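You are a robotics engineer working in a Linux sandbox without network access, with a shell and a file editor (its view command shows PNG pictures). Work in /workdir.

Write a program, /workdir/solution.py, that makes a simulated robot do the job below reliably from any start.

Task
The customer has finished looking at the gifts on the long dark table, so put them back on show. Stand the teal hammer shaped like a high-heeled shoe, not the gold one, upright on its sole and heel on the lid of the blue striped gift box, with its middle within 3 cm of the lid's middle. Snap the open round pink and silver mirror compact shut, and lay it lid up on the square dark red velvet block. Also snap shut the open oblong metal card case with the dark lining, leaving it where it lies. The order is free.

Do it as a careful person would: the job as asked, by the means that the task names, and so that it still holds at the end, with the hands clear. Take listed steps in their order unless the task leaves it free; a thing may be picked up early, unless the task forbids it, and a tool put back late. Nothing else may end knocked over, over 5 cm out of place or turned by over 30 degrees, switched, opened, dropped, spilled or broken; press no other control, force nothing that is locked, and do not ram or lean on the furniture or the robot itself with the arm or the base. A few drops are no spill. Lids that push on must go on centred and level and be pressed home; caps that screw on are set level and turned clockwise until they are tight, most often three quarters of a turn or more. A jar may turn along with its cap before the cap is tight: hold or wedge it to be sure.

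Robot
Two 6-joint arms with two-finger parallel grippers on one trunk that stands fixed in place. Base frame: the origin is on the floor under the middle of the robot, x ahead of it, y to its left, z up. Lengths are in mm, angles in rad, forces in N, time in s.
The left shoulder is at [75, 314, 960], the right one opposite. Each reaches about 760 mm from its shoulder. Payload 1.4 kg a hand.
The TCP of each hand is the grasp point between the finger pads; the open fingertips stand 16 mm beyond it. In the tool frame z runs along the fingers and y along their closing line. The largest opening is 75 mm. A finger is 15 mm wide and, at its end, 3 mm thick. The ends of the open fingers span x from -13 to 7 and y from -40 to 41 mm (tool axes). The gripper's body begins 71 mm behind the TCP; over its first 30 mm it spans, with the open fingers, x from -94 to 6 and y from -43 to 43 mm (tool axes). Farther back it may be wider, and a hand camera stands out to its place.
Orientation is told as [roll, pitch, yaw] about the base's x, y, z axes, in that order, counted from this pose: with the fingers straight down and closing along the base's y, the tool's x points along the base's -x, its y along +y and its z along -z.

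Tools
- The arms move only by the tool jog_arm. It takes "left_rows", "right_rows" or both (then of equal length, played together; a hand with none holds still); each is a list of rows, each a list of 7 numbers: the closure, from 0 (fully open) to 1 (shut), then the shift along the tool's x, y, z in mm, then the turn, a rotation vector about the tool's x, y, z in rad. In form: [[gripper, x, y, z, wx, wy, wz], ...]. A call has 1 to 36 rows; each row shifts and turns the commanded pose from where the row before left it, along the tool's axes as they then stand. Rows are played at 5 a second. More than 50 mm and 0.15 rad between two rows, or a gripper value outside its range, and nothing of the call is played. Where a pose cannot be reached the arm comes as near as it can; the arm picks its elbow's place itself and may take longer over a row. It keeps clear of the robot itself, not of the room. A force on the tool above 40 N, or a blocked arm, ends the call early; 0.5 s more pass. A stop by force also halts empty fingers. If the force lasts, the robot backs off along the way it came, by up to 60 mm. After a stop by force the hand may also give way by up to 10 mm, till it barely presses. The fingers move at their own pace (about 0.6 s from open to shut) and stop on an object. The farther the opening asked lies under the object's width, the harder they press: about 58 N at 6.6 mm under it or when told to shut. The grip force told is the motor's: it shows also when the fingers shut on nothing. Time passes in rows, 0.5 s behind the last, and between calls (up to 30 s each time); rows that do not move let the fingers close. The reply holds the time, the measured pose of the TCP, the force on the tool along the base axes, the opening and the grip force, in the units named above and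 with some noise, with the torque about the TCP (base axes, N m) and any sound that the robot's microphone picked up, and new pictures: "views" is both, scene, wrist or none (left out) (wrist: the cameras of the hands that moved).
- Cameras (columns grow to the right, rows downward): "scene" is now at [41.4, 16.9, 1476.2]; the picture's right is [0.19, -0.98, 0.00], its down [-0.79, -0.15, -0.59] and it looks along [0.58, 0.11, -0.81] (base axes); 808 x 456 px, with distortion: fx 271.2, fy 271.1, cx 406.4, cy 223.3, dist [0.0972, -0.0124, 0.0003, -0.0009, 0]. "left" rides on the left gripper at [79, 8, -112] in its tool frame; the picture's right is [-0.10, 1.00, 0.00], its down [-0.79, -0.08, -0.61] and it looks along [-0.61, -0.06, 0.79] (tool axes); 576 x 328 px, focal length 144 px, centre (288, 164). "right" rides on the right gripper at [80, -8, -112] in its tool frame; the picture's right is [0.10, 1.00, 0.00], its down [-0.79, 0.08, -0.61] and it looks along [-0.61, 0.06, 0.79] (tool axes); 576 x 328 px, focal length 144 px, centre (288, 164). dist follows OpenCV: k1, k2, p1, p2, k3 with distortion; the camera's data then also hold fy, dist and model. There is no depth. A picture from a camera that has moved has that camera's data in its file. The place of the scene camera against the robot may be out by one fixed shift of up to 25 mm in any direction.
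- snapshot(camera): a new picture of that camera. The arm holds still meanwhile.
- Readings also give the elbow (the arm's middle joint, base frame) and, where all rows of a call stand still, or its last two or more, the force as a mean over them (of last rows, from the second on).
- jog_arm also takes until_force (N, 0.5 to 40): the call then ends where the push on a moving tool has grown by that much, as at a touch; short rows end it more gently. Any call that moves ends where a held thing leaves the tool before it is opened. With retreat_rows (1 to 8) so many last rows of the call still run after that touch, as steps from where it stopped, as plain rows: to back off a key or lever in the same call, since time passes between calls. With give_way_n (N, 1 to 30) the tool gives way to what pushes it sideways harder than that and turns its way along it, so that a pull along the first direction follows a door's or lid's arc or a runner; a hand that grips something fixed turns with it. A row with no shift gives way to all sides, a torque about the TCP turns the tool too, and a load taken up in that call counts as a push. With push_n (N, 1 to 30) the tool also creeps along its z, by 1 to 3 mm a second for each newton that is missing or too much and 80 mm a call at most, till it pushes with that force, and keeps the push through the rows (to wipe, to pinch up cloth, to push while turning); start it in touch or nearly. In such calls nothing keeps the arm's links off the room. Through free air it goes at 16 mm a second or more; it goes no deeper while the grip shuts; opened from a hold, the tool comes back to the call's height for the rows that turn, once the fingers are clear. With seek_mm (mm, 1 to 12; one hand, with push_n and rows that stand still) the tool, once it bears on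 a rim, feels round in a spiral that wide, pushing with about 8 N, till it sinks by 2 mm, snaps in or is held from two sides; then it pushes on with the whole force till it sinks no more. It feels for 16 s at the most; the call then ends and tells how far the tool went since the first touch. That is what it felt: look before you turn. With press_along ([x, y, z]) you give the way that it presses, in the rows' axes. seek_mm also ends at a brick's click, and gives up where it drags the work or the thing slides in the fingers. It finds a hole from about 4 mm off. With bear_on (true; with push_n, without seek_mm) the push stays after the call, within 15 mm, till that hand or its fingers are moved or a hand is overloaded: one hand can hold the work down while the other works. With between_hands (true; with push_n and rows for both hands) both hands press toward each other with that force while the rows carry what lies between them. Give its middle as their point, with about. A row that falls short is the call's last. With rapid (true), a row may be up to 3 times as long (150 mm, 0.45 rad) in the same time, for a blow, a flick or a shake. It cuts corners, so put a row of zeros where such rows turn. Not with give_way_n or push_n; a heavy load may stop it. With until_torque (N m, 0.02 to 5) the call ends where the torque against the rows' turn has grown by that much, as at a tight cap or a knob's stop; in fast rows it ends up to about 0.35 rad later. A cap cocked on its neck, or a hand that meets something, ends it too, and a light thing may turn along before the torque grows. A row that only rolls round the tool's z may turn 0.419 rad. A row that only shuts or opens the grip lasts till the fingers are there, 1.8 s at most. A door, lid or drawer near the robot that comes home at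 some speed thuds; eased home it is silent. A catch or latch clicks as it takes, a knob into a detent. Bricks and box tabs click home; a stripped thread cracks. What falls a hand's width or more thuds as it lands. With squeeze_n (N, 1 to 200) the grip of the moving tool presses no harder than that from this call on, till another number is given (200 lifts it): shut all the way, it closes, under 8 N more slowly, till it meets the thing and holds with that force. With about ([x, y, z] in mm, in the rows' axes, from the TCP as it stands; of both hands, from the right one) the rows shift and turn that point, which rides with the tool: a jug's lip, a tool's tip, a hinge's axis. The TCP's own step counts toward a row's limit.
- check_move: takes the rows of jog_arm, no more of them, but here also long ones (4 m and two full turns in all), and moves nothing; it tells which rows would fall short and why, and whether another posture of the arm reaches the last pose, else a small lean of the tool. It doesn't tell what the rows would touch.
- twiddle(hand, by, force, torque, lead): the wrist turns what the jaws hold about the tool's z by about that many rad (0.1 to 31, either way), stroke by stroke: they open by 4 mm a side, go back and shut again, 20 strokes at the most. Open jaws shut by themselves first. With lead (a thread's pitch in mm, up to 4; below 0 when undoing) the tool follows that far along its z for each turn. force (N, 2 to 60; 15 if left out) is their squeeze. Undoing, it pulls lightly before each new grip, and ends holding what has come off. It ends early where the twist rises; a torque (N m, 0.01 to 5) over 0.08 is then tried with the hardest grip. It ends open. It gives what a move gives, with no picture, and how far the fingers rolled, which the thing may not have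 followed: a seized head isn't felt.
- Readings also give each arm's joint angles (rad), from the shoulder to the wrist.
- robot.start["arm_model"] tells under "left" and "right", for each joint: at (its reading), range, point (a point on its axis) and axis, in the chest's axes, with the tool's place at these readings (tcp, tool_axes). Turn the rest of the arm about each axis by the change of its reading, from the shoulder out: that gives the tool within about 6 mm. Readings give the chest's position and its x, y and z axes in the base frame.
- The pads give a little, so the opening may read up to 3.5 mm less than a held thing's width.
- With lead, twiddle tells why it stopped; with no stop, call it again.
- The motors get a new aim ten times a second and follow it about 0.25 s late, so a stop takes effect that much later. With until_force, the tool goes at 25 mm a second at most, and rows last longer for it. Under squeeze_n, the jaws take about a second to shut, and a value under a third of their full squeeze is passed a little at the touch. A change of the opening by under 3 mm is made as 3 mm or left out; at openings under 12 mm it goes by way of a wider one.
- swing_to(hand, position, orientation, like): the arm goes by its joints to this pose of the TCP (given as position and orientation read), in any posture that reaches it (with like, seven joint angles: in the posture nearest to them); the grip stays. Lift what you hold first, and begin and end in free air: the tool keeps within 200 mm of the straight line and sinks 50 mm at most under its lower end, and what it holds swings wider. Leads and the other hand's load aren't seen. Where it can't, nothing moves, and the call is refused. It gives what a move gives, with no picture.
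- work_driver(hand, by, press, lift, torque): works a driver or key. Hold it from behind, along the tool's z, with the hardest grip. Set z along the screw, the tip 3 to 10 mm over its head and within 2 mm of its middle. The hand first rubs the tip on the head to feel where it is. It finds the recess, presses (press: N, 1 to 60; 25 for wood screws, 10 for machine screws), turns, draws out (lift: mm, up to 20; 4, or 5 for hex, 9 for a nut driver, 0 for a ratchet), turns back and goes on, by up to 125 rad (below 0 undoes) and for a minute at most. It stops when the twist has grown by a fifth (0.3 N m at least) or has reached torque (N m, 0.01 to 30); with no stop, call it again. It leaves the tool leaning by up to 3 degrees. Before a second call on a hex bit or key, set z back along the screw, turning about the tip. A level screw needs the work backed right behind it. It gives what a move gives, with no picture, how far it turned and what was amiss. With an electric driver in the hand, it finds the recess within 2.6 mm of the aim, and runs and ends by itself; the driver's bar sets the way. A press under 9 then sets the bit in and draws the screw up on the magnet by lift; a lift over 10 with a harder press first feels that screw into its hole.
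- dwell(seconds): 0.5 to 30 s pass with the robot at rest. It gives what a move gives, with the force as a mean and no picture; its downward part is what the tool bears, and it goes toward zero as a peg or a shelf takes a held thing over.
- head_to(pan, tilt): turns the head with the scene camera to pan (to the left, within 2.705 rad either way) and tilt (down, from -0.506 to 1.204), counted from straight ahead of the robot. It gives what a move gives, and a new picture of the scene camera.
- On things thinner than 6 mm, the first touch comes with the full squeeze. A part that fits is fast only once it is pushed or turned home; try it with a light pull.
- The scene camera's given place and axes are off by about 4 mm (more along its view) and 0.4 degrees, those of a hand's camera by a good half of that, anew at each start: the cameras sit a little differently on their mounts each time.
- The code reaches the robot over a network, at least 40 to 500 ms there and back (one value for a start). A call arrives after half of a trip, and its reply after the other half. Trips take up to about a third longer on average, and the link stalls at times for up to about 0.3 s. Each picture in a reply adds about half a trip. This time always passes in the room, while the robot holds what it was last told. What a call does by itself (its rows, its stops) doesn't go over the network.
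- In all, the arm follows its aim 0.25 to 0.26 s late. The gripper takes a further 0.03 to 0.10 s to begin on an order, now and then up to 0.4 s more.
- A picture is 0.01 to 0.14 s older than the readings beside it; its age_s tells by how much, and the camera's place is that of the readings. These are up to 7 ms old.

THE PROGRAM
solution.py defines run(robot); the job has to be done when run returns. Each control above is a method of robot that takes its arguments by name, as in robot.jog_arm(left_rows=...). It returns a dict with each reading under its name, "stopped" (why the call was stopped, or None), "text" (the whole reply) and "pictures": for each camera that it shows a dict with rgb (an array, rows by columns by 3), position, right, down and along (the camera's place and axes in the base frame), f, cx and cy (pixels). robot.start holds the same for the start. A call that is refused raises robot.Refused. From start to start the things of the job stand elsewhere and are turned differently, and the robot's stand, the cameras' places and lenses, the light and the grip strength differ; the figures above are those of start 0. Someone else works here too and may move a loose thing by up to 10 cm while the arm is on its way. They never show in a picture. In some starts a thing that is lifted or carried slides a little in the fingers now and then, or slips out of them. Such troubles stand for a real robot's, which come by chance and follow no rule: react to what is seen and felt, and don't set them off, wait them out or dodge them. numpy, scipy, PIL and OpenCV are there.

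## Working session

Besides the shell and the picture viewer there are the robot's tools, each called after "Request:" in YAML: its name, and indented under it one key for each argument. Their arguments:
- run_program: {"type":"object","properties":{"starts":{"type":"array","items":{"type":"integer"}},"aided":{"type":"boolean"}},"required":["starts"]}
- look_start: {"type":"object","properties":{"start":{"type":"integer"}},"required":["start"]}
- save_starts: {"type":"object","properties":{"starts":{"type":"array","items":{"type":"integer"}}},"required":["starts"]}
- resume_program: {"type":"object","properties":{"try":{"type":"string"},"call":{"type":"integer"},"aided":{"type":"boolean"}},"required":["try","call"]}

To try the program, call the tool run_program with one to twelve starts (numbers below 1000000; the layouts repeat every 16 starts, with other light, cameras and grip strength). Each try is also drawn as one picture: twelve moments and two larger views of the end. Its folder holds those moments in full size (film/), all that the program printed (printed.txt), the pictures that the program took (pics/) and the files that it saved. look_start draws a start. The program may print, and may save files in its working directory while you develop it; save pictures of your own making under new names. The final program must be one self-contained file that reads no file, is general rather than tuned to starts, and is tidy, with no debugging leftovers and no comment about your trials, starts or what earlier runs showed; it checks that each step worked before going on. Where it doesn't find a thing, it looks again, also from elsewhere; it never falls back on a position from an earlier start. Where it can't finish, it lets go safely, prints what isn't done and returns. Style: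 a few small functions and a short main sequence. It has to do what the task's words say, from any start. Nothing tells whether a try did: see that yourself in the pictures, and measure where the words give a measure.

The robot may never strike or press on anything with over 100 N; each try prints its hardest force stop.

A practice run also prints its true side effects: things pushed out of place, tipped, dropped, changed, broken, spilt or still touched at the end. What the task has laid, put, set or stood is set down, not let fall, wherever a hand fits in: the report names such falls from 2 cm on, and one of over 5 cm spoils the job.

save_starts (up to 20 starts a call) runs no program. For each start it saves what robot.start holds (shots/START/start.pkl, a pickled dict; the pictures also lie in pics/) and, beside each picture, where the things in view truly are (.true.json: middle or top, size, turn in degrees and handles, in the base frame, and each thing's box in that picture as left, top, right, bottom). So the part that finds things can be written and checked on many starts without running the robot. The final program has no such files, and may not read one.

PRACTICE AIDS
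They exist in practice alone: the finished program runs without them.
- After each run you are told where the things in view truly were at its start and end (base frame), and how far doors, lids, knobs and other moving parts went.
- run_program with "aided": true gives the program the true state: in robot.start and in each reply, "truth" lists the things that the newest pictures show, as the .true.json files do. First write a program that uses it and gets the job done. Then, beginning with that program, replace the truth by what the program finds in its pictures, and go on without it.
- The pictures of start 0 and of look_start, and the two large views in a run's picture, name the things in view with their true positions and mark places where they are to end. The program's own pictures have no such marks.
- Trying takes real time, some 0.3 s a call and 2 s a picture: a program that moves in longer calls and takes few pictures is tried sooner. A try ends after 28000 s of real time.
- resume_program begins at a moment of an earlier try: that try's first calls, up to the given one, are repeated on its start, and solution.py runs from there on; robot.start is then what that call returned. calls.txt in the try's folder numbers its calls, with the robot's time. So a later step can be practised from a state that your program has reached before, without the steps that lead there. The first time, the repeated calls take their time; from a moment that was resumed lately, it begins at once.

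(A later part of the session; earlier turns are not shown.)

```bash
cd /workdir/dev; wc -l p_*.py d_log.py; cat p_geom.py p_things.py
```

```text
  229 p_arm.py
   58 p_geom.py
  252 p_see.py
  362 p_task.py
  117 p_things.py
   48 d_log.py
 1066 total
"""Put the gifts back on show: shut the card case and the compact, stand the teal
shoe hammer on the blue gift box and lay the compact on the velvet block.

Things are found by matching small solid models against colour maps, first in the head
camera and then from close by in a hand camera.  Lengths are in mm, angles in degrees
unless they are called rad.
"""
from copy import copy
from dataclasses import dataclass, replace
from itertools import product

import cv2
import numpy as np
from scipy.spatial.transform import Rotation

UP = np.array([0.0, 0.0, 1.0])
FINGERS_DOWN = np.diag([-1.0, 1.0, -1.0])
TABLE_TOP = 760.0       # the table's height; each arm refines it by touch
WORK_DISTANCE = 570.0   # this far ahead of the robot there is table
HALO = 7.0              # width of the band round a model that must not look like it
FINGERTIP = 16.0        # how far the fingertips stand beyond the TCP
FULL_OPENING = 75.0


# ---------------------------------------------------------------- geometry

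def turn(rotvec):
    return Rotation.from_rotvec(rotvec).as_matrix()


def rotvec_of(matrix):
    return Rotation.from_matrix(matrix).as_rotvec()


def about_z(angle):
    return turn(np.radians(angle) * UP)


def unit(v):
    return v / np.linalg.norm(v, axis=-1, keepdims=True)


def tool_axes(heading, tilt):
    """Fingers leaning by tilt from straight down toward heading, and closing level."""
    return about_z(heading) @ turn([0, -np.radians(tilt), 0]) @ FINGERS_DOWN


def block(xs, ys, zs):
    return np.array(list(product(xs, ys, zs)), float)


def disc(x, radius, *heights):
    a = np.linspace(0, 2 * np.pi, 24, endpoint=False)
    return np.vstack([np.c_[x + radius * np.cos(a), radius * np.sin(a), np.full(24, z)] for z in heights])


def ramp(value, zero, one):
    return np.clip((value - zero) / (one - zero), 0, 1)


# ---------------------------------------------------------------- the things
# A model is a list of convex parts, (colour, corner points).  Its origin is the middle of
# its footprint; x runs from heel to toe, or from the hinge to the catch.

SOLE = [(-83, 77, 6), (-74, 75, 14), (-62, 71, 15), (-50, 66, 14), (-34, 56, 12), (-20, 42, 13),
        (-5, 27, 15), (10, 15, 18), (25, 7, 23)]                                              # x, top, half width
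TOE = [(14, 10, 32, 20), (30, 1, 30, 23), (50, 0, 25, 21), (70, 1, 19, 14), (84, 6, 14, 3)]   # x, low, high, half width
HEEL = [(0, 10), (2, 11.5), (15, 9.5), (23, 7), (65, 15)]                                     # z, radius
WAIST = np.array([-33.0, 0, 45])                        # where the hammer is held
FEET = np.array([[-67.0, 0, 0], [45, 0, 0]])            # where it stands
HINGES = {"compact": np.array([-27.0, 0, 7]), "case": np.array([-34.0, 0, 10])}
LID_OPEN = 100.0
LID_THICKNESS = 6.0
BOX_HEIGHT = 73.0
BLOCK_HEIGHT = 30.0


def shoe_parts(colour, insole):
    def strips(sections, low, high, share=1.0):
        cuts = [block([x], [-w * share, w * share], [z + low, z + high]) for x, z, w in sections]
        return [np.vstack(pair) for pair in zip(cuts, cuts[1:])]
    toe = [np.vstack([block([x], [-w, w], [low, (low + high) / 2]), block([x], [-w / 2, w / 2], [high])])
           for x, low, high, w in TOE]
    heel = [disc(-67, radius, z) for z, radius in HEEL]
    return ([(insole, strip) for strip in strips(SOLE, -2.5, 0)]
            + [("dark", strip) for strip in strips(SOLE, -8, -2.5)]
            + [("other", strip) for strip in strips(SOLE[1:4], 0, 0.5, 0.5)]
            + [(colour, np.vstack(pair)) for pair in zip(toe, toe[1:])] + [("mirror", disc(22, 17, 35))]
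            + [("black", np.vstack(heel[:3])), ("mirror", np.vstack(heel[2:4])), (colour, np.vstack(heel[3:]))])


def lid_parts(kind, angle, parts):
    swing = turn([0, -np.radians(angle), 0])
    return [(colour, points @ swing.T + HINGES[kind]) for colour, points in parts]


def compact_parts(angle):
    lid = [("mirror", disc(27, 27, 0, 5)), ("mirror" if angle else "bright", disc(27, 25.5, 5, 7)),
           ("metal", block([54, 59], [-6, 6], [-1, 3]))]
    return [("other", disc(0, 27, 0, 5)), ("metal" if angle else "other", disc(0, 27, 6))] + lid_parts("compact", angle, lid)


def case_parts(angle):
    lid = [("other", block([0, 65], [-47, 47], [0, 3])), ("bright", block([0, 65], [-47, 47], [3, 6])),
           ("metal", block([65, 68], [-47, 47], [0, 6]))]
    return ([("metal", block([-34, 34], [-47, 47], [0, 10])), ("lining", block([-30, 30], [-43, 43], [9, 10]))]
            + lid_parts("case", angle, lid))


def box_parts(colour, half_length, height):
    return [(colour, block([4 - half_length, half_length - 4], [-55, 55], [0, height - 20])),
            (colour, block([-half_length, half_length], [-59, 59], [height - 20, height]))]


def velvet_parts():
    """The velvet has come up at the corner toward +x and +y, and its tack with it."""
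    flap = np.array([[0, 46, 31], [46, 0, 31], [46, 46, 39.0]])
    tacks = [disc(0, 4.2, 32) + corner for corner in block([-36.5, 36.5], [-36.5, 36.5], [0])[:3]]
    return ([("dark", block([-50, 50], [-50, 50], [0, 29])), ("velvet", block([-46, 46], [-46, 46], [BLOCK_HEIGHT])),
             ("velvet", flap)] + [("tack", tack) for tack in tacks + [disc(0, 5.7, 38) + [35, 35, 0]]])


MODELS = {
    "teal hammer": lambda _: shoe_parts("teal", "white"),
    "gold hammer": lambda _: shoe_parts("gold", "other"),
    "blue box": lambda _: box_parts("blue", 84, BOX_HEIGHT),
    "white box": lambda _: box_parts("white", 79, 65),
    "velvet block": lambda _: velvet_parts(),
    "compact": compact_parts,
    "case": case_parts,
}
KEY_COLOUR = {"teal hammer": "teal", "gold hammer": "gold", "blue box": "blue", "white box": "white",
              "velvet block": "velvet", "compact": "metal", "case": "metal"}
LIDS = {"case": (0.0, 50.0, LID_OPEN), "compact": (0.0, 50.0, LID_OPEN)}
SYMMETRY = {"blue box": 180, "white box": 180, "velvet block": 90}
LIKE_TURNS = {"velvet block": 90, "compact": 15}


@dataclass
class Thing:
    kind: str
    at: np.ndarray
    yaw: float = 0.0
    lid: float = 0.0
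    score: float = 0.0    # how much of the picture it explained
    fit: float = 0.0      # how well the picture bore the model out, 1 at best
    shown: float = 0.0    # the share of it that was in sight
    close: bool = False   # whether it has been looked at from close by

    @property
    def axes(self):
        return about_z(self.yaw)

    @property
    def middle(self):
        return self.at + UP * self.bounds()[1] / 2

    def place(self, points):
        return points @ self.axes.T + self.at

    def parts(self):
        return MODELS[self.kind](self.lid)

    def solids(self):
        return [self.place(points) for _, points in self.parts()]

    def bounds(self):
        points = np.vstack([points for _, points in self.parts()])
        return points.min(0), points.max(0)

    def distance(self, points):
        """Distance of the points from the boxes round the parts."""
        local = (points - self.at) @ self.axes
        return np.min([np.linalg.norm(local - np.clip(local, p.min(0), p.max(0)), axis=-1)
                       for _, p in self.parts()], 0)
```

```bash
cd /workdir/dev; cat p_see.py
```

```text
# ---------------------------------------------------------------- seeing

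class View:
    """A picture and its camera.  Solids that hide part of it can be masked out."""

    def __init__(self, picture, table=None):
        self.rgb, self.table = picture["rgb"], table
        self.at = np.array(picture["position"], float)
        self.axes = np.array([picture["right"], picture["down"], picture["along"]], float).T
        self.focal = np.array([picture["f"], picture.get("fy", picture["f"])])
        self.centre = np.array([picture["cx"], picture["cy"]]) - 0.5
        self.dist = np.array(picture.get("dist", np.zeros(5)), float)
        self.free = np.ones(self.rgb.shape[:2], np.uint8)
        log = np.log(cv2.GaussianBlur(self.rgb.astype(np.float32), (0, 0), 0.7) + 8)
        self.colour = np.dstack([log.mean(2), log[..., 0] - log[..., 1], log[..., 2] - log[..., 1]])

    def project(self, points):
        local = (points - self.at) @ self.axes
        xy = local[..., :2] / np.maximum(local[..., 2:], 1e-3)
        r2 = np.minimum((xy ** 2).sum(-1, keepdims=True), 5)
        k1, k2, p1, p2, k3 = self.dist
        xy = xy * (1 + r2 * (k1 + r2 * (k2 + r2 * k3)) + 2 * xy @ [[p2], [p1]]) + r2 * [p2, p1]
        return np.clip(xy * self.focal + self.centre, -1e4, 1e4)

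    def rays(self, pixels):
        xy = cv2.undistortPoints(((pixels - self.centre) / self.focal)[:, None], np.eye(3), self.dist)
        return unit(np.c_[xy[:, 0], np.ones(len(xy))] @ self.axes.T)

    def without(self, solids, margin=3):
        """The view with convex solids masked out."""
        view = copy(self)
        view.free = self.free.copy()
        for points in solids:
            if ((points - self.at) @ self.axes[:, 2]).min() > 1:
                outline = cv2.convexHull(np.int32(self.project(points)))
                cv2.fillConvexPoly(view.free, outline, 0)
                cv2.polylines(view.free, [outline], True, 0, 2 * margin)
        return view

    def sample(self, points):
        """Colours at a grid of points, and which of the points can be seen."""
        pixels = self.project(points).astype(np.float32)
        return (cv2.remap(self.colour, pixels, None, cv2.INTER_LINEAR, borderMode=cv2.BORDER_REPLICATE),
                cv2.remap(self.free, pixels, None, cv2.INTER_NEAREST) > 0)

    def edges(self):
        """The planes through the camera and each straight edge, and the edges' lengths."""
        grey = 255 * (cv2.cvtColor(self.rgb, cv2.COLOR_RGB2GRAY) / 255) ** 0.6
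        ends = cv2.createLineSegmentDetector().detect(grey.astype(np.uint8))[0].reshape(-1, 2, 2).astype(float)
        length = np.linalg.norm(ends[:, 0] - ends[:, 1], axis=1)
        columns, rows = np.int32(ends.mean(1)).T
        keep = (length > 14) & (self.free[rows, columns] > 0)
        return unit(np.cross(self.rays(ends[keep, 0]), self.rays(ends[keep, 1]))), length[keep]


def alignment(normals, length, frames):
    """How much edge length runs along the axes of each of the frames."""
    off = np.abs(normals @ frames).min(-1)
    return (np.exp(-0.5 * (off / 0.012) ** 2) * length).sum(-1)


class Table:
    """The table top, as a band across the room, found in a head picture."""

    def __init__(self, view):
        frames = turn(np.outer(np.radians(np.arange(-45, 45, 0.2)), UP))
        self.axes = frames[alignment(*view.edges(), frames).argmax()]
        depths = np.arange(150.0, 1000.0, 3)
        profile = np.median(view.sample(self.grid(depths, np.linspace(-450, 450, 90)))[0], 0)
        self.usual = np.median(profile[abs(depths - WORK_DISTANCE) < 100], 0)
        edge = (abs(profile - self.usual) > [0.3, 0.09, 0.09]).any(1)
        self.near = depths[edge & (depths < WORK_DISTANCE)].max(initial=depths[0])
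        self.far = depths[edge & (depths > WORK_DISTANCE)].min(initial=depths[-1])
        self.middle = self.axes @ [(self.near + self.far) / 2, 0, TABLE_TOP]

    def grid(self, depths, widths):
        return np.dstack(np.broadcast_arrays(depths, widths[:, None], TABLE_TOP)) @ self.axes.T

    def inside(self, points):
        """How far the points lie from the nearer edge; below zero off the table."""
        return (self.far - self.near) / 2 - abs((points - self.middle) @ self.axes[:, 0])

    def colour(self, view, near):
        """The colour of the top as it looks near a place."""
        colour, seen = view.sample(self.grid(np.linspace(self.near + 25, self.far - 25, 40),
                                             near @ self.axes[:, 1] + np.linspace(-250, 250, 60)))
        seen &= (abs(colour - self.usual) < [0.9, 0.2, 0.17]).all(2)
        return np.median(colour[seen], 0) if seen.sum() > 20 else self.usual


def camera_skew(view, room):
    """The small turn of a camera that lines the edges in its picture up with the room."""
    normals, length = view.edges()
    steps = np.radians(np.arange(-9.0, 9.1))
    turns = turn(block(steps, steps, steps))
    skew = turns[alignment(normals, length, turns.transpose(0, 2, 1) @ room).argmax()]
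    noise = np.hypot(0.002, 1.3 * length ** -1.5)
    for slack in (0.01, 0.006, 0.003, 0, 0):
        turned = normals @ skew.T
        along = room.T[np.abs(turned @ room).argmin(1)]
        off, variance = (turned * along).sum(1), noise ** 2 + slack ** 2
        slope = np.cross(turned, along)
        weighted = slope.T / variance / (1 + off ** 2 / variance / 2) ** 2
        skew = turn(-np.linalg.solve(weighted @ slope + 100 * np.eye(3), weighted @ off)) @ skew
    return rotvec_of(skew)


INLAYS = ("tack",)                                            # drawn over everything else
WEAK_COLOURS = {"mirror": 0.6, "other": 0.2, "dark": 0.3}     # the most that they can count


def evidence(colour):
    """For each model colour, a map from -1 (speaks against it) to 1 (shows it).

    The colours come as lightness, redness and blueness, counted from the table's.
    """
    light, red, blue = colour.transpose(2, 0, 1)
    odd = np.maximum.reduce([ramp(light, 0.2, 0.5), ramp(light, -0.5, -0.9), ramp(red, -0.07, -0.17),
                             ramp(red, 0.1, 0.25), ramp(abs(blue), 0.05, 0.13)])
    plain = ramp(red, -0.5, -0.35) * ramp(red, 0.1, 0) * ramp(abs(blue), 0.25, 0.15)
    cold = ramp(red, -0.3, -0.48)
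    greenish = ramp(blue + 0.35 * red, 0.04, -0.02)
    shows = {
        "metal": np.maximum(odd * plain, ramp(light, -0.7, -1.1)),
        "bright": ramp(light, 0.15, 0.45) * (1 - cold) * ramp(blue, -0.25, -0.15),
        "white": ramp(light, 0.45, 0.85) * plain,
        "black": ramp(light, -0.3, -0.7) * (1 - cold),
        "teal": cold * greenish * ramp(blue, -0.1, 0),
        "blue": cold * (1 - greenish) * ramp(light, -0.5, -0.1),
        "gold": ramp(blue, -0.2, -0.35) * ramp(red, -0.17, -0.1) * ramp(light, -0.2, 0.1),
        "lining": ramp(blue, 0.06, 0.14) * ramp(red, 0, -0.06) * (1 - cold) * ramp(light, 0.7, 0.4),
        "velvet": ramp(blue, 0.04, 0.1) * ramp(red, -0.14, -0.06),
    }
    maps = {name: 2 * value - 1 + 0.5 * odd * (1 - value) for name, value in shows.items()}
    maps["tack"] = 2 * np.maximum(ramp(blue, 0.04, -0.04), ramp(light, 0.7, 1.0)) - 1
    maps["mirror"] = odd * (1 - 0.7 * cold) - 0.4
    maps["other"] = 0.6 * odd - 0.4
    maps["dark"] = 0.6 * ramp(light, -0.1, -0.45) - 0.3 - 0.5 * shows["velvet"]
    return maps


class Patch:
    """What a pinhole camera at the view's place would see looking straight at a thing."""

    def __init__(self, view, thing, reach, grain, normal=UP):
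        low, high = thing.bounds()
        self.eye, along = view.at, thing.middle - view.at
        right = unit(np.cross(along, view.axes[:, 1]))
        self.axes = np.column_stack([right, np.cross(unit(along), right), unit(along)])
        self.focal = np.linalg.norm(along) / grain
        self.half = int((np.linalg.norm(np.maximum(high, -low) * [1, 1, 0.5]) * 1.25 + HALO) / grain)
        self.reach = int(np.ceil(reach / grain))
        self.halo = np.ones((2 * int(np.ceil(HALO / grain)) + 1,) * 2, np.uint8)
        steps = np.arange(-self.half - self.reach, self.half + self.reach + 1)
        rays = self.ray(np.dstack(np.meshgrid(steps, steps)))
        colour, self.seen = view.sample(self.eye + rays)
        colour -= view.table.colour(view, thing.at)
        bare = self.seen & (abs(colour) < [0.4, 0.15, 0.1]).all(2)
        if bare.mean() > 0.1:
            colour -= np.median(colour[bare], 0)
        self.maps = {name: np.float32(value * self.seen) for name, value in evidence(colour).items()}
        ground = self.eye + rays * (TABLE_TOP - self.eye[2]) / np.minimum(rays[..., 2:], -1e-3)
        self.spill = np.maximum(self.maps[KEY_COLOUR[thing.kind]], 0) * (view.table.inside(ground) > 5)
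        rays = rays[self.half:-self.half, self.half:-self.half]
        self.shifts = rays / np.maximum(rays @ normal / (along @ normal), 1e-3)[..., None] - along
        self.barred = (np.linalg.norm(self.shifts, axis=2) > reach) | (view.table.inside(thing.at + self.shifts) < 0)

    def ray(self, offset):
        return offset @ self.axes[:, :2].T + self.focal * self.axes[:, 2]

    def draw(self, thing):
        """One silhouette for each colour of the model."""
        parts = [(colour, (thing.place(points) - self.eye) @ self.axes) for colour, points in thing.parts()]
        colours = sorted({colour for colour, _ in parts})
        canvas = np.zeros((2 * self.half + 1,) * 2, np.uint8)
        for colour, points in sorted(parts, key=lambda part: (part[0] in INLAYS, -np.linalg.norm(part[1].mean(0)))):
            pixels = self.focal * points[:, :2] / np.maximum(points[:, 2:], 10) + self.half
            cv2.fillConvexPoly(canvas, cv2.convexHull(np.int32(16 * pixels)), colours.index(colour) + 1, shift=4)
        return {colour: np.float32(canvas == i + 1) for i, colour in enumerate(colours)}

    def match(self, thing):
        """The thing, slid to where it explains most of the picture."""
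        shapes = self.draw(thing)
        whole = sum(shapes.values())
        halo = cv2.dilate(whole, self.halo) - whole
        score = sum(cv2.matchTemplate(self.maps[colour], shape, cv2.TM_CCORR) for colour, shape in shapes.items())
        score -= cv2.matchTemplate(self.spill, halo, cv2.TM_CCORR)
        score[self.barred] -= 1e5
        best = np.unravel_index(score.argmax(), score.shape)
        worth = sum(shape * WEAK_COLOURS.get(colour, 1) for colour, shape in shapes.items()) + 1e-6
        shown = (worth * self.seen[best[0]:, best[1]:][:len(worth), :len(worth)]).sum()
        return replace(thing, at=thing.at + self.shifts[best].round(6), score=score[best],
                       fit=score[best] / max(shown, 0.8 * worth.sum()), shown=shown / worth.sum())


def best(things):
    return max(things, key=lambda thing: thing.score)


def fittest(things):
    return max(things, key=lambda thing: thing.fit)


def best_match(view, variants, reach, grain, normal=UP):
    patch = Patch(view, variants[0], reach, grain, normal)
    if patch.barred.all() or patch.maps[KEY_COLOUR[variants[0].kind]].max() < 0.3:
        variants = variants[:1]
    return best(patch.match(variant) for variant in variants)


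def refine(view, thing, reach=14):
    """Shift and turn a thing on its level till it matches best."""
    for reach, span, grain in ((reach, 12, 2.5), (10, 8, 1.8), (5, 3, 1.2), (3, 1.5, 0.8)):
        variants = [replace(thing, yaw=thing.yaw + span * k) for k in (0, -0.5, 0.5, -1, 1)]
        thing = best_match(view, variants, reach, grain)
    return thing


def refine_across(view, thing):
    """Shift a thing across the line of sight till it matches best."""
    for reach, grain in ((20, 2.0), (10, 1.2), (6, 1.0), (4, 0.8), (3, 0.8)):
        thing = best_match(view, [thing], reach, grain, unit(thing.middle - view.at))
    return thing


def refine_range(view, thing):
    """Place a thing that is seen from close by from its size, whatever its level."""
    for reach, span, grain in ((8, 16, 1.8), (5, 8, 1.2), (3, 4, 0.8), (2, 2, 0.8)):
        ray = unit(thing.middle - view.at)
        variants = [replace(thing, at=thing.at + ray * span * k, yaw=thing.yaw + span * j / 4)
                    for k, j in product((0, -0.5, 0.5, -1, 1), (0, -1, 1))]
        thing = best_match(view, variants, reach, grain, ray)
    return thing


def refine_turn(view, thing):
    """Choose between the turns of a thing that differ only in its small parts."""
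    yaws = thing.yaw + np.arange(0, 360, LIKE_TURNS.get(thing.kind, 360))
    return best_match(view, [replace(thing, yaw=yaw) for yaw in yaws], 4, 0.8)


def search(view, guess, reach, swivel=180):
    """The best match for a thing within reach (x, y) of a guess, and within swivel of its yaw."""
    tile = np.linalg.norm(guess.at - view.at) / 12
    xs, ys = (2 * tile * (np.arange(n) - (n - 1) / 2) for n in np.ceil(np.broadcast_to(reach, 2) / tile))
    swivel = min(swivel, SYMMETRY.get(guess.kind, 360) / 2)
    yaws = guess.yaw + np.arange(-swivel, swivel + 1, 15.0)
    found = [best_match(view, [replace(guess, at=guess.at + shift, yaw=yaw) for yaw in yaws], 1.5 * tile, 3.5)
             for shift in block(xs, ys, [0])]
    return best(refine(view, thing) for thing in sorted(found, key=lambda thing: -thing.score)[:3])
```

```bash
cd /workdir/dev; cat p_arm.py
```

```text
# ---------------------------------------------------------------- the arms
# A pose is (position, axes) of the tool as it truly stands.  The readings are turned from
# that by a few degrees; joint offsets learnt from the hand's pictures make up for it.

CAMERA = np.array([79.0, 0, -112])      # in the tool frame
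LEVER = 200.0                           # mm that a rad weighs in the inverse kinematics


def hand_solids(opening):
    def finger(side):
        return np.vstack([block(xs, side * (opening / 2 + np.array([0, width])), [z]) for xs, width, z in
                          (([-5, 1], 2, FINGERTIP), ([-13, 7], 7, -8), ([-55, 6], 24, -71))])
    return [finger(1), finger(-1), block([-94, 6], [-48, 48], [-101, -71]), block([-74, -15], [-30, 30], [-170, -101])]


def outline(solids):
    """Points along the lines between the corners of convex solids, some 6 mm apart."""
    shares = np.linspace(0, 1, 9)[:, None, None, None]
    points = np.vstack([(shares * s[:, None] + (1 - shares) * s).reshape(-1, 3) for s in solids])
    return points[np.unique(np.round(points / 14), axis=0, return_index=True)[1]]


class Trouble(Exception):
    """A step can't be carried on as it stands."""


class Arm:
    def __init__(self, robot, side):
        self.robot, self.side, self.reply = robot, side, robot.start
        model = {name: np.array(value, float) for name, value in robot.start["arm_model"][side].items()}
        chest, chest_axes = np.array(robot.start["chest position"]), np.array(robot.start["chest axes"])
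        self.used = model["axis"].any(1)
        self.rest, self.limits = model["at"][self.used], model["range"][self.used].T
        self.pivots = model["point"][self.used] @ chest_axes + chest
        self.hinges = unit(model["axis"][self.used] @ chest_axes)
        self.tcp, self.tool = model["tcp"] @ chest_axes + chest, turn(rotvec_of((model["tool_axes"] @ chest_axes).T))
        self.sightings, self.offsets = [], np.zeros(len(self.rest))
        self.rise = 0.0         # true height less read height
        self.opening = FULL_OPENING
        self.load = []          # the parts of a held thing, in the tool frame
        self.heard = ""

    def read(self, name):
        return np.array(self.reply[f"{self.side}_{name}"], float)

    @property
    def joints(self):
        return self.read("joint angles")[self.used]

    @property
    def position(self):
        return self.read("position") + self.rise * UP

    @property
    def read_axes(self):
        return Rotation.from_euler("xyz", self.read("orientation")).as_matrix() @ FINGERS_DOWN

    @property
    def axes(self):
        return self.skew(self.joints) @ self.read_axes

    def bearing(self, point):
        x, y, _ = point - self.pivots[0]
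        return np.degrees(np.arctan2(y, x))

    def chain(self, joints):
        """Position, axes as read, and Jacobian of the tool for each row of joint angles."""
        rot, shift, hinges, pivots = np.eye(3)[None].repeat(len(joints), 0), 0, [], []
        for hinge, pivot, angle in zip(self.hinges, self.pivots, (joints - self.rest).T):
            hinges.append(rot @ hinge)
            pivots.append(rot @ pivot + shift)
            rot = rot @ turn(np.outer(angle, hinge))
            shift = pivots[-1] - rot @ pivot
        tcp, hinges = rot @ self.tcp + shift, np.stack(hinges, 2)
        sweeps = np.cross(hinges, tcp[..., None] - np.stack(pivots, 2), axis=1)
        return tcp + self.rise * UP, rot @ self.tool, np.concatenate([sweeps, hinges], 1)

    def skew(self, joints):
        return turn(self.chain(joints[None])[2][0, 3:] @ self.offsets)

    def solve(self, positions, axes):
        """Joint angles for many poses at once, and how far each is missed."""
        joints, weights = np.tile(self.rest, (len(positions), 1)), np.repeat([1, LEVER], 3)
        for _ in range(40):
            tcp, tool, jacobian = self.chain(joints)
            tool = turn(jacobian[:, 3:] @ self.offsets) @ tool
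            miss = np.c_[positions - tcp, rotvec_of(axes @ tool.transpose(0, 2, 1))] * weights
            slope = jacobian.transpose(0, 2, 1) * weights
            step = np.linalg.solve(slope @ slope.transpose(0, 2, 1) + 100 * np.eye(6), slope @ miss[..., None])[..., 0]
            joints = np.clip(joints + step / np.maximum(1, abs(step).max(1, keepdims=True) / 0.4), *self.limits)
        return joints, np.linalg.norm(miss, axis=1)

    def strain(self, positions, axes):
        """A cost for poses with a stretched elbow or a joint near its end; infinite beyond reach."""
        joints, miss = self.solve(positions, axes)
        room = np.minimum(joints - self.limits[0], self.limits[1] - joints).min(1)
        return np.where(miss < 2, 40 * ramp(joints[:, 2], 1.0, 0.2) ** 2 + 40 * ramp(room, 0.35, 0) ** 2, np.inf)

    def clearance(self, positions, axes, things, opening):
        """The least distance from the hand and its load to the things, for each pose."""
        solids = hand_solids(opening) + [block([6, 94], [-22, 22], [-127, -97]), *self.load]
        points = positions[:, None] + outline(solids) @ axes.transpose(0, 2, 1)
        least = np.full(len(points), 60.0)
        for thing in things:
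            near = np.linalg.norm(points - thing.at, axis=2) < 180
            gaps = np.full(near.shape, np.inf)
            gaps[near] = thing.distance(points[near])
            least = np.minimum(least, gaps.min(1))
        return least

    def look(self, table):
        """A view from the hand's camera, set right by the room's edges."""
        self.play([(self.position, self.read_axes)], views="wrist")
        solids = [s @ self.read_axes.T + self.read("position") for s in hand_solids(self.read("width")) + self.load]
        view = View(self.reply["pictures"][self.side], table).without(solids)
        self.sightings.append((self.chain(self.joints[None])[2][0, 3:], camera_skew(view, table.axes)))
        slopes, skews = (np.array(column) for column in zip(*self.sightings))
        trust = fresh = 0.9 ** np.arange(len(skews))[::-1]
        for _ in range(8):
            self.offsets = np.linalg.solve(np.einsum("n,nij,nik->jk", trust, slopes, slopes) + 0.01 * np.eye(6),
                                           np.einsum("n,nij,ni->j", trust, slopes, skews))
            trust = fresh / (1 + ((skews - slopes @ self.offsets) ** 2).sum(1) / 0.015 ** 2)
        view.at = self.position + self.skew(self.joints) @ (view.at - self.read("position"))
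        view.axes = self.skew(self.joints) @ view.axes
        return view

    def gauge_height(self, view, thing):
        """Learn the hand's true height from how large a thing looks; gives the thing's place by that."""
        ranged = refine_range(view, thing)
        error = ranged.at[2] - thing.at[2]
        if abs(self.rise - error) > 22:
            return thing
        self.rise -= error
        view.at[2] -= error
        return replace(ranged, at=np.r_[ranged.at[:2], thing.at[2]])

    def play(self, path, **options):
        """Go through a list of (position, axes as read), counted from the present reading."""
        rows, closure = [], 1 - self.opening / FULL_OPENING
        for (here, axes), (there, next_axes) in zip([(self.position, self.read_axes)] + path, path):
            rows.append([float(v) for v in (closure, *(there - here) @ axes, *rotvec_of(axes.T @ next_axes))])
        for first in range(0, len(rows), 36):
            self.reply = self.robot.jog_arm(**{f"{self.side}_rows": rows[first:first + 36]}, **options)
            self.heard += str(self.reply.get("heard", ""))
            if self.load and self.read("width") < 8:
                self.load = []
                raise Trouble("it slipped out of the fingers")
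            if self.reply["stopped"]:
                break

    def line(self, start, end, pace):
        """Poses from one pose to another, with a soft start and end."""
        shift, spin = end[0] - start[0], rotvec_of(end[1] @ start[1].T)
        count = int(1.6 * max(np.linalg.norm(shift) / pace, np.linalg.norm(spin) / 0.1)) + 1
        shares = (1 - np.cos(np.linspace(0, np.pi, count + 1)[1:])) / 2
        return [(start[0] + s * shift, turn(s * spin) @ start[1]) for s in shares]

    def glide(self, position, axes, pace=20, share=1.0):
        """Go straight toward a pose, by a share of the way, and let the arm come to rest."""
        start = self.position, self.read_axes
        spin = rotvec_of(axes @ self.axes.T)
        path = self.line(start, (start[0] + share * (position - start[0]), turn(share * spin) @ start[1]), pace)
        self.play(path + path[-1:])

    def move(self, position, axes, pace=20, within=2.0):
        """Go straight to a pose and take out what the soft joints leave."""
        for share in (1, 0.8, 0.7, 0.7, 0.7):
            self.glide(position, axes, pace, share)
            miss = max(np.linalg.norm(position - self.position), 100 * np.linalg.norm(rotvec_of(axes @ self.axes.T)))
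            if miss < within or self.reply["stopped"]:
                break
        if miss > within + 10:
            raise Trouble("the hand can't get there")

    def travel(self, position, axes, things):
        """Go by the joints to a pose in free air, rising first as far as the things demand."""
        goal = self.solve(position[None], axes[None])[0][0]
        for _ in range(3):
            count = int(1.6 * abs(goal - self.joints).max() / 0.08) + 2
            shares = (1 - np.cos(np.linspace(0, np.pi, count)))[:, None] / 2
            points, tools, _ = self.chain(self.joints + shares * (goal - self.joints))
            points += (1 - shares) * (self.position - points[0])
            for height in min(self.position[2], position[2]) + np.arange(0, 200, 10):
                points[:, 2] = np.maximum(points[:, 2], height)
                if self.clearance(points, self.skew(goal) @ tools, things, self.opening).min() > 20:
                    break
            self.play(self.line((self.position, self.read_axes), (points[0], self.read_axes), 25)
                      + [pose for a, b in zip(zip(points, tools), zip(points[1:], tools[1:]))
                         for pose in self.line(a, b, 70)])
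            if np.linalg.norm(self.position - points[-1]) < 40:
                return self.move(position, axes, within=4)
        raise Trouble("the arm can't get there")

    def grip(self, opening, **options):
        self.opening = opening
        self.play([(self.position, self.read_axes)] * 2, **options)

    def let_go(self):
        """Let the load settle between barely parted fingers, then open them and rise."""
        if self.load:
            self.load = []
            self.grip(self.read("width") + 6)
            self.grip(min(self.read("width") + 12, FULL_OPENING) if self.read("width") > 45 else 55)
        self.withdraw(FULL_OPENING)

    def withdraw(self, opening):
        self.glide(self.position + 65 * UP, self.axes)
        self.grip(opening)

    def touch_down(self, position, axes, beyond):
        """Sink toward a pose till something bears the hand, and rest there lightly.

        Gives the height of the touch over the pose, or None if there was none so far past it.
        """
        if self.position[2] > position[2] + 16:
            self.glide(position + 12 * UP, axes, pace=10)
        lag = 0.0
        while (height := self.position[2] - position[2]) > -beyond:
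            if lag > 7 + np.clip(height, 0, 10):
                self.glide(self.position + lag * UP, self.axes)
                return height
            if lag < 3:
                self.glide(np.r_[position[:2], self.position[2] - 4 / 0.7], axes, share=0.7)
            else:
                self.glide(self.position - 4 * UP, self.axes)
            lag = max(0.0, lag + 3.5 - (position[2] + height - self.position[2]))
        return None
```

```bash
cd /workdir/dev; cat p_task.py
```

```text
# ---------------------------------------------------------------- keeping track

SOUGHT = {"box": "blue box", "white box": "white box", "other white box": "white box", "hammer": "teal hammer",
          "gold hammer": "gold hammer", "block": "velvet block", "case": "case", "compact": "compact"}
NEEDED = {"box", "hammer", "block", "case", "compact"}
GOALS = {"hammer": "box", "compact": "block"}
HEIGHTS = {"box": BOX_HEIGHT, "block": BLOCK_HEIGHT}
LEAST_FIT, GOOD_FIT, SURE_FIT = 0.3, 0.42, 0.55


def apart(one, other):
    return np.linalg.norm((one.at - other.at)[:2])


def perch(name, things):
    """A list with the thing as it would stand in the middle of its goal, if that is known."""
    goal = things.get(GOALS.get(name))
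    return [Thing(SOUGHT[name], goal.at + HEIGHTS[GOALS[name]] * UP)] if goal else []


class Shop:
    """The robot and what it knows of the table."""

    def __init__(self, robot):
        self.robot = robot
        self.arms = [Arm(robot, side) for side in ("left", "right")]
        self.table, self.things = None, {}
        self.latched = set()    # the things whose lids have been pressed home

    def others(self, *names):
        return [thing for name, thing in self.things.items() if name not in names]

    def arm_for(self, *names):
        """The arm that has least far to reach; the other one is parked."""
        if not set(names) <= set(self.things):
            self.survey(names)
        arm = min(self.arms, key=lambda a: max(np.linalg.norm(self.things[n].at - a.pivots[0]) for n in names))
        self.park(*(other for other in self.arms if other is not arm))
        return arm

    def park(self, *arms):
        for arm in arms:
            side = np.sign(arm.pivots[0, 1])
            position = np.array([150, 600 * side, 1020])
            if np.linalg.norm(arm.position - position) > 40:
                arm.travel(position, tool_axes(72 * side, 12), self.others())

    def scan(self, picture):
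        """The things that a head picture shows.  Each hides its part of it from the next."""
        found, view = {}, View(picture, self.table)
        for name, kind in SOUGHT.items():
            lid = LID_OPEN if kind in LIDS and name not in self.latched else 0.0
            thing = fittest([search(view, Thing(kind, self.table.middle, lid=lid), (190, 850))]
                            + [search(View(picture, self.table), spot, 50) for spot in perch(name, self.things | found)])
            if thing.fit > LEAST_FIT:
                found[name] = thing
                view = view.without(thing.solids(), 1)
        return found

    def survey(self, names):
        """Look round with the head, the arms out of the way, till the named things are found."""
        self.park(*self.arms)
        for pan in (0.1, 0.55, -0.4):
            picture = self.robot.head_to(pan=pan, tilt=0.95)["pictures"]["scene"]
            self.table = self.table or Table(View(picture))
            self.things = self.scan(picture) | self.things
            if set(names) <= set(self.things):
                return
        raise Trouble("there is no sign of the " + " and the ".join(set(names) - set(self.things)))

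    def look(self, arm, name):
        """A view from the hand, without the pale things that could be taken for the named one."""
        pale = [thing for thing in self.others(name) if KEY_COLOUR[thing.kind] in ("metal", "white")]
        return arm.look(self.table).without([solid for thing in pale for solid in thing.solids()])

    def spot(self, arm, name):
        """Look for a thing from where the hand is, first where it was last and then round about."""
        view, guess = self.look(arm, name), self.things[name]
        swivel = 30 if name == "box" else 180

        def find(place, reach):
            return fittest(search(view, replace(place, lid=lid), reach, swivel) for lid in LIDS.get(place.kind, [0.0]))
        found = find(guess, 30)
        if found.fit < SURE_FIT or apart(found, guess) > 30:
            found = fittest([found, find(replace(guess, at=np.r_[guess.at[:2], TABLE_TOP]), 130)]
                            + [find(spot, 70) for spot in perch(name, self.things) if apart(spot, guess) < 200])
        if found.fit > GOOD_FIT and found.shown > 0.8 and name != "compact":
            found = arm.gauge_height(view, found)
        found = refine_turn(view, found)
        if found.fit > LEAST_FIT:
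            self.things[name] = replace(found, close=True)
            self.spot_neighbours(view.without(found.solids(), 1), name)
        return found

    def spot_neighbours(self, view, name):
        """Place the things round one, its goal above all, by the same picture."""
        for other, thing in self.things.items():
            gap = apart(thing, self.things[name])
            if other != name and (gap < 60 if thing.close else gap < 200):
                better = refine(view, thing, 14 if thing.close else 30)
                if better.fit > GOOD_FIT and better.shown > 0.6:
                    self.things[other] = better

    def inspect(self, arm, name):
        """Look at a thing from above, and from other sides till it is plain to see."""
        for swing in (0, 0, 40, -40):
            guess = self.things[name]
            arm.travel(*choose(arm, look_options(arm, guess, swing), self.others())[0], self.others())
            found = self.spot(arm, name)
            if found.fit > GOOD_FIT and found.shown > 0.7 and np.linalg.norm(found.at - guess.at) < 45:
                return self.things[name]
        del self.things[name]
        raise Trouble(f"the {name} can't be made out")

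    def check(self, arm, name):
        """How far a thing stands, across the line of sight, from where it was last seen."""
        known = self.things[name]
        found = refine_across(self.look(arm, name), known)
        if found.fit < LEAST_FIT or np.linalg.norm(found.at - known.at) > 18:
            raise Trouble(f"the {name} isn't where it was")
        return found.at - known.at


# ---------------------------------------------------------------- planning
# An option is (cost, poses): one way of doing a step, and how little it is liked.

def choose(arm, options, things, opening=FULL_OPENING, room=25):
    """The poses of the option that is best reached and keeps best clear of the things."""
    costs, plans = zip(*options)
    positions, axes = (np.array([pose[i] for poses in plans for pose in poses]) for i in (0, 1))
    costs = costs + arm.strain(positions, axes).reshape(len(plans), -1).max(1)
    cheap = np.argsort(costs)[:60]
    index = np.arange(len(positions)).reshape(len(plans), -1)[cheap].ravel()
    gaps = arm.clearance(positions[index], axes[index], things, opening).reshape(len(cheap), -1).min(1)
    costs = costs[cheap] + 120 * ramp(gaps, room, 0) ** 2
    if not np.isfinite(costs.min()):
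        raise Trouble("it is out of reach")
    return plans[cheap[costs.argmin()]]


def look_options(arm, thing, swing):
    for aside, tilt, ahead in product((-30, -15, 0, 15, 30), range(0, 50, 10), (10, 21)):
        heading = arm.bearing(thing.at) + swing + aside
        axes = tool_axes(heading, tilt)
        sight = about_z(heading) @ [np.tan(np.radians(tilt + ahead)), 0, -1]
        tall = thing.bounds()[1][2]
        camera = thing.middle - sight * (max(tall + 50, 115) - tall / 2 + (axes @ CAMERA)[2])
        yield 0.2 * abs(aside) + 0.6 * tilt + 0.3 * abs(ahead - 21), [(camera - axes @ CAMERA, axes)]


STROKE = [0.56, 0.32, 1.5, 3]
def behind_lid(thing, angle, gap):
    """A point that is gap behind the lid when it is open by angle.

    As the lid falls the point runs toward the hinge, so that a finger that follows it
    rubs downward and keeps the light thing from sliding away.
    """
    radius = -2 * HINGES[thing.kind][0] * (STROKE[0] + STROKE[1] * (angle / LID_OPEN) ** STROKE[2])
    return thing.place(turn([0, -np.radians(angle), 0]) @ [radius, 0, LID_THICKNESS + gap] + HINGES[thing.kind])


def shutting_options(arm, thing):
    start = behind_lid(thing, thing.lid, 20)
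    for aside, tilt in product(range(-75, 76, 15), range(0, 50, 8)):
        axes = tool_axes(arm.bearing(thing.at) + aside, tilt)
        tips = [start + 45 * UP, start, behind_lid(thing, 0, 0)]
        yield 0.1 * abs(aside) + 0.5 * tilt, [(tip - axes @ [-2, 0, FINGERTIP], axes) for tip in tips]


def raised(pose, height):
    return pose[0] + height * UP, pose[1]


def carrying(grasp, down):
    return [raised(grasp, 50), grasp, raised(down, 26), down]


def haven_options(table, thing, lifted):
    """Low ways to a place inside the table's edges, where a load can be raised safely."""
    for shift in block(range(-120, 121, 20), range(-120, 121, 20), [0]):
        yield (0.1 * np.linalg.norm(shift) + 0.6 * max(0, 150 - table.inside(thing.at + shift)),
               [(lifted[0] + share * shift, lifted[1]) for share in (0.4, 0.7, 1)])


def compact_options(arm, compact, velvet):
    """Take the shut compact by its rim, clear of hinge and catch, and lay it clear of the loose corner."""
    def poses(at, heading, tilt):
        axes = tool_axes(heading, tilt)
        position = at - axes @ [-2.5, 0, 8]
        position[2] = at[2] - (axes @ [1, 0, FINGERTIP])[2]
        return position, axes

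    def closes_along(heading, yaw):
        return ramp(abs(np.sin(np.radians(heading - yaw))), 0.8, 1)
    goal = velvet.place(np.array([-5.5, -5.5, BLOCK_HEIGHT]))
    for aside, goal_aside, tilt in product(range(-75, 76, 15), range(-30, 31, 15), range(0, 46, 5)):
        heading, goal_heading = arm.bearing(compact.at) + aside, arm.bearing(goal) + goal_aside
        yield (0.1 * abs(aside) + 0.1 * abs(goal_aside) + 0.4 * tilt + 20 * closes_along(heading, compact.yaw)
               + 8 * closes_along(goal_heading, velvet.yaw + 45),
               carrying(poses(compact.at, heading, tilt), poses(goal, goal_heading, tilt)))


def hammer_options(hammer, box):
    """Take the hammer by its waist and stand it so that heel and sole are well on the lid."""
    def poses(shoe, grasp):
        return shoe.place(WAIST), shoe.axes @ grasp
    for side, tilt, across in product((0, 180), range(0, 66, 6), range(0, 360, 10)):
        placed = replace(hammer, yaw=box.yaw + across)
        placed.at = box.at + placed.axes @ [4, 0, BOX_HEIGHT]
        margin = (box.bounds()[1] - abs((placed.place(FEET) - box.at) @ box.axes))[:, :2].min()
        if margin > 8 and (side == 0 or tilt < 20):
            grasp = tool_axes(side, tilt)
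            yield 0.4 * abs(tilt - 36) + 2 * max(0, 24 - margin), carrying(poses(hammer, grasp), poses(placed, grasp))


# ---------------------------------------------------------------- the steps
# A step first looks whether its work is done.  If not, it has one go at it.

OPENINGS = {"compact": 72, "hammer": 58}        # to go round a thing
WIDTHS = {"compact": (49, 61), "hammer": (20, 34)}    # what a sound grip reads


def shut(shop, name):
    """Fold a lid down with a fingertip and press it till its catch clicks."""
    arm = shop.arm_for(name)
    thing = shop.inspect(arm, name)
    if thing.lid == 0 and name in shop.latched:
        return True
    above, behind, on_top = choose(arm, shutting_options(arm, thing), shop.others(name), opening=0)
    arm.travel(*above, shop.others())
    shop.check(arm, name)
    arm.grip(0)
    arm.move(*behind)
    arm.heard = ""
    tips = [behind_lid(thing, thing.lid, 20)] + [behind_lid(thing, a, STROKE[3]) for a in np.arange(thing.lid, 10, -8)]
    stops = [(tip - tips[0] + behind[0], arm.read_axes) for tip in tips]
    arm.play([pose for a, b in zip(stops, stops[1:]) for pose in arm.line(a, b, 10)])
    touched = arm.touch_down(*on_top, beyond=14)
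    if "click" in arm.heard or (thing.lid == 0 and touched is not None):
        shop.latched.add(name)
    arm.withdraw(FULL_OPENING)
    shop.things[name] = replace(thing, lid=0.0)
    return False


def pick_up(shop, arm, name, above, grasp):
    """Come down on a thing, watching that it stays where it is, and lift it."""
    arm.grip(OPENINGS[name])
    arm.travel(*above, shop.others())
    shift = shop.check(arm, name)
    arm.move(grasp[0] + shift + 22 * UP, grasp[1], within=4)
    shift = shop.check(arm, name)
    if name == "compact":
        arm.touch_down(grasp[0] + shift, grasp[1], beyond=10)
        arm.move(arm.position + 2 * UP, grasp[1])
    else:
        arm.move(grasp[0] + shift, grasp[1])
        shift = shop.check(arm, name)
        arm.move(grasp[0] + shift, grasp[1])
    arm.grip(0)
    if not WIDTHS[name][0] < arm.read("width") < WIDTHS[name][1]:
        arm.grip(OPENINGS[name])
        raise Trouble(f"the {name} can't be gripped")
    thing = shop.things.pop(name)
    arm.load = [(thing.place(points) - grasp[0]) @ grasp[1] for _, points in thing.parts()]
    return thing


def set_down(shop, arm, goal, over, down):
    """Bring the load over its goal, wherever that is by now, and lower it till it is borne."""
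    planned = shop.things[goal]
    arm.travel(*over, shop.others())
    for _ in range(3):
        known, found = shop.things[goal], shop.spot(arm, goal)
        if found.fit < GOOD_FIT or (found.shown < 0.8 and apart(found, known) < 25):
            found = shop.things[goal] = known
        arm.move(over[0] + found.at - planned.at, over[1], within=4)
        if apart(found, known) < 15:
            if arm.touch_down(down[0] + found.at - planned.at, down[1], beyond=16) is not None:
                return
            break
    del shop.things[goal]
    raise Trouble(f"the {goal} isn't where it was")


def carry(shop, arm, name, above, grasp, over, down):
    """Move a thing onto its goal.  If that fails while it is still held, put it back."""
    thing, spot, start = pick_up(shop, arm, name, above, grasp), perch(name, shop.things)[0], arm.position
    try:
        lifted = start + 22 * UP, grasp[1]
        arm.move(*lifted, within=6)
        if thing.at[2] == TABLE_TOP:
            arm.move(*choose(arm, haven_options(shop.table, thing, lifted), shop.others(), arm.read("width"), 55)[-1], within=6)
        set_down(shop, arm, GOALS[name], over, down)
    except Trouble:
        if arm.load:
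            arm.travel(start + max(50, arm.position[2] - start[2] + 20) * UP, grasp[1], shop.others())
            arm.touch_down(start, grasp[1], beyond=20)
        raise
    finally:
        spin = np.degrees(rotvec_of(arm.axes @ grasp[1].T)[2])
        thing = replace(thing, at=arm.position + about_z(spin) @ (thing.at - grasp[0]), yaw=thing.yaw + spin)
        spot = (perch(name, shop.things) + [spot])[0]
        thing.at[2] = spot.at[2] if apart(thing, spot) < 50 else TABLE_TOP
        shop.things[name] = thing
        arm.let_go()


def lay_compact(shop, name):
    arm = shop.arm_for(name, "block")
    if not shop.things["block"].close:
        shop.inspect(arm, "block")
    compact, velvet = shop.inspect(arm, name), shop.things["block"]
    if compact.lid > 0:
        return shut(shop, name)
    if compact.at[2] > TABLE_TOP and apart(compact, velvet) < 24:
        return True
    carry(shop, arm, name, *choose(arm, compact_options(arm, compact, velvet), shop.others(name, "block")))
    return False


def stand_hammer(shop, name):
    arm = shop.arm_for(name, "box")
    if not shop.things["box"].close:
        shop.inspect(arm, "box")
    hammer, box = shop.inspect(arm, name), shop.things["box"]
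    if hammer.at[2] > TABLE_TOP and apart(hammer, box) < 20:
        return True
    carry(shop, arm, name, *choose(arm, hammer_options(hammer, box), shop.others(name), OPENINGS[name]))
    return False


def persist(shop, step, name):
    """Repeat a step till it is seen to be done; gives the reason if it never is."""
    reason = "it doesn't come right"
    for _ in range(8):
        try:
            if step(shop, name):
                return None
        except (Trouble, shop.robot.Refused) as trouble:
            reason = str(trouble)
            note("TROUBLE", reason)
            for arm in shop.arms:
                if arm.position[2] < TABLE_TOP + 150:
                    arm.withdraw(FULL_OPENING)
    return reason


JOBS = [(shut, "case", "shutting the card case"), (shut, "compact", "shutting the compact"),
        (lay_compact, "compact", "laying the compact on the velvet block"),
        (stand_hammer, "hammer", "standing the hammer on the gift box")]


def run(robot):
    shop = Shop(robot)
    for step, name, job in JOBS:
        reason = persist(shop, step, name)
        if reason:
            print(f"Not done: {job}: {reason}.")
    shop.park(*shop.arms)
```

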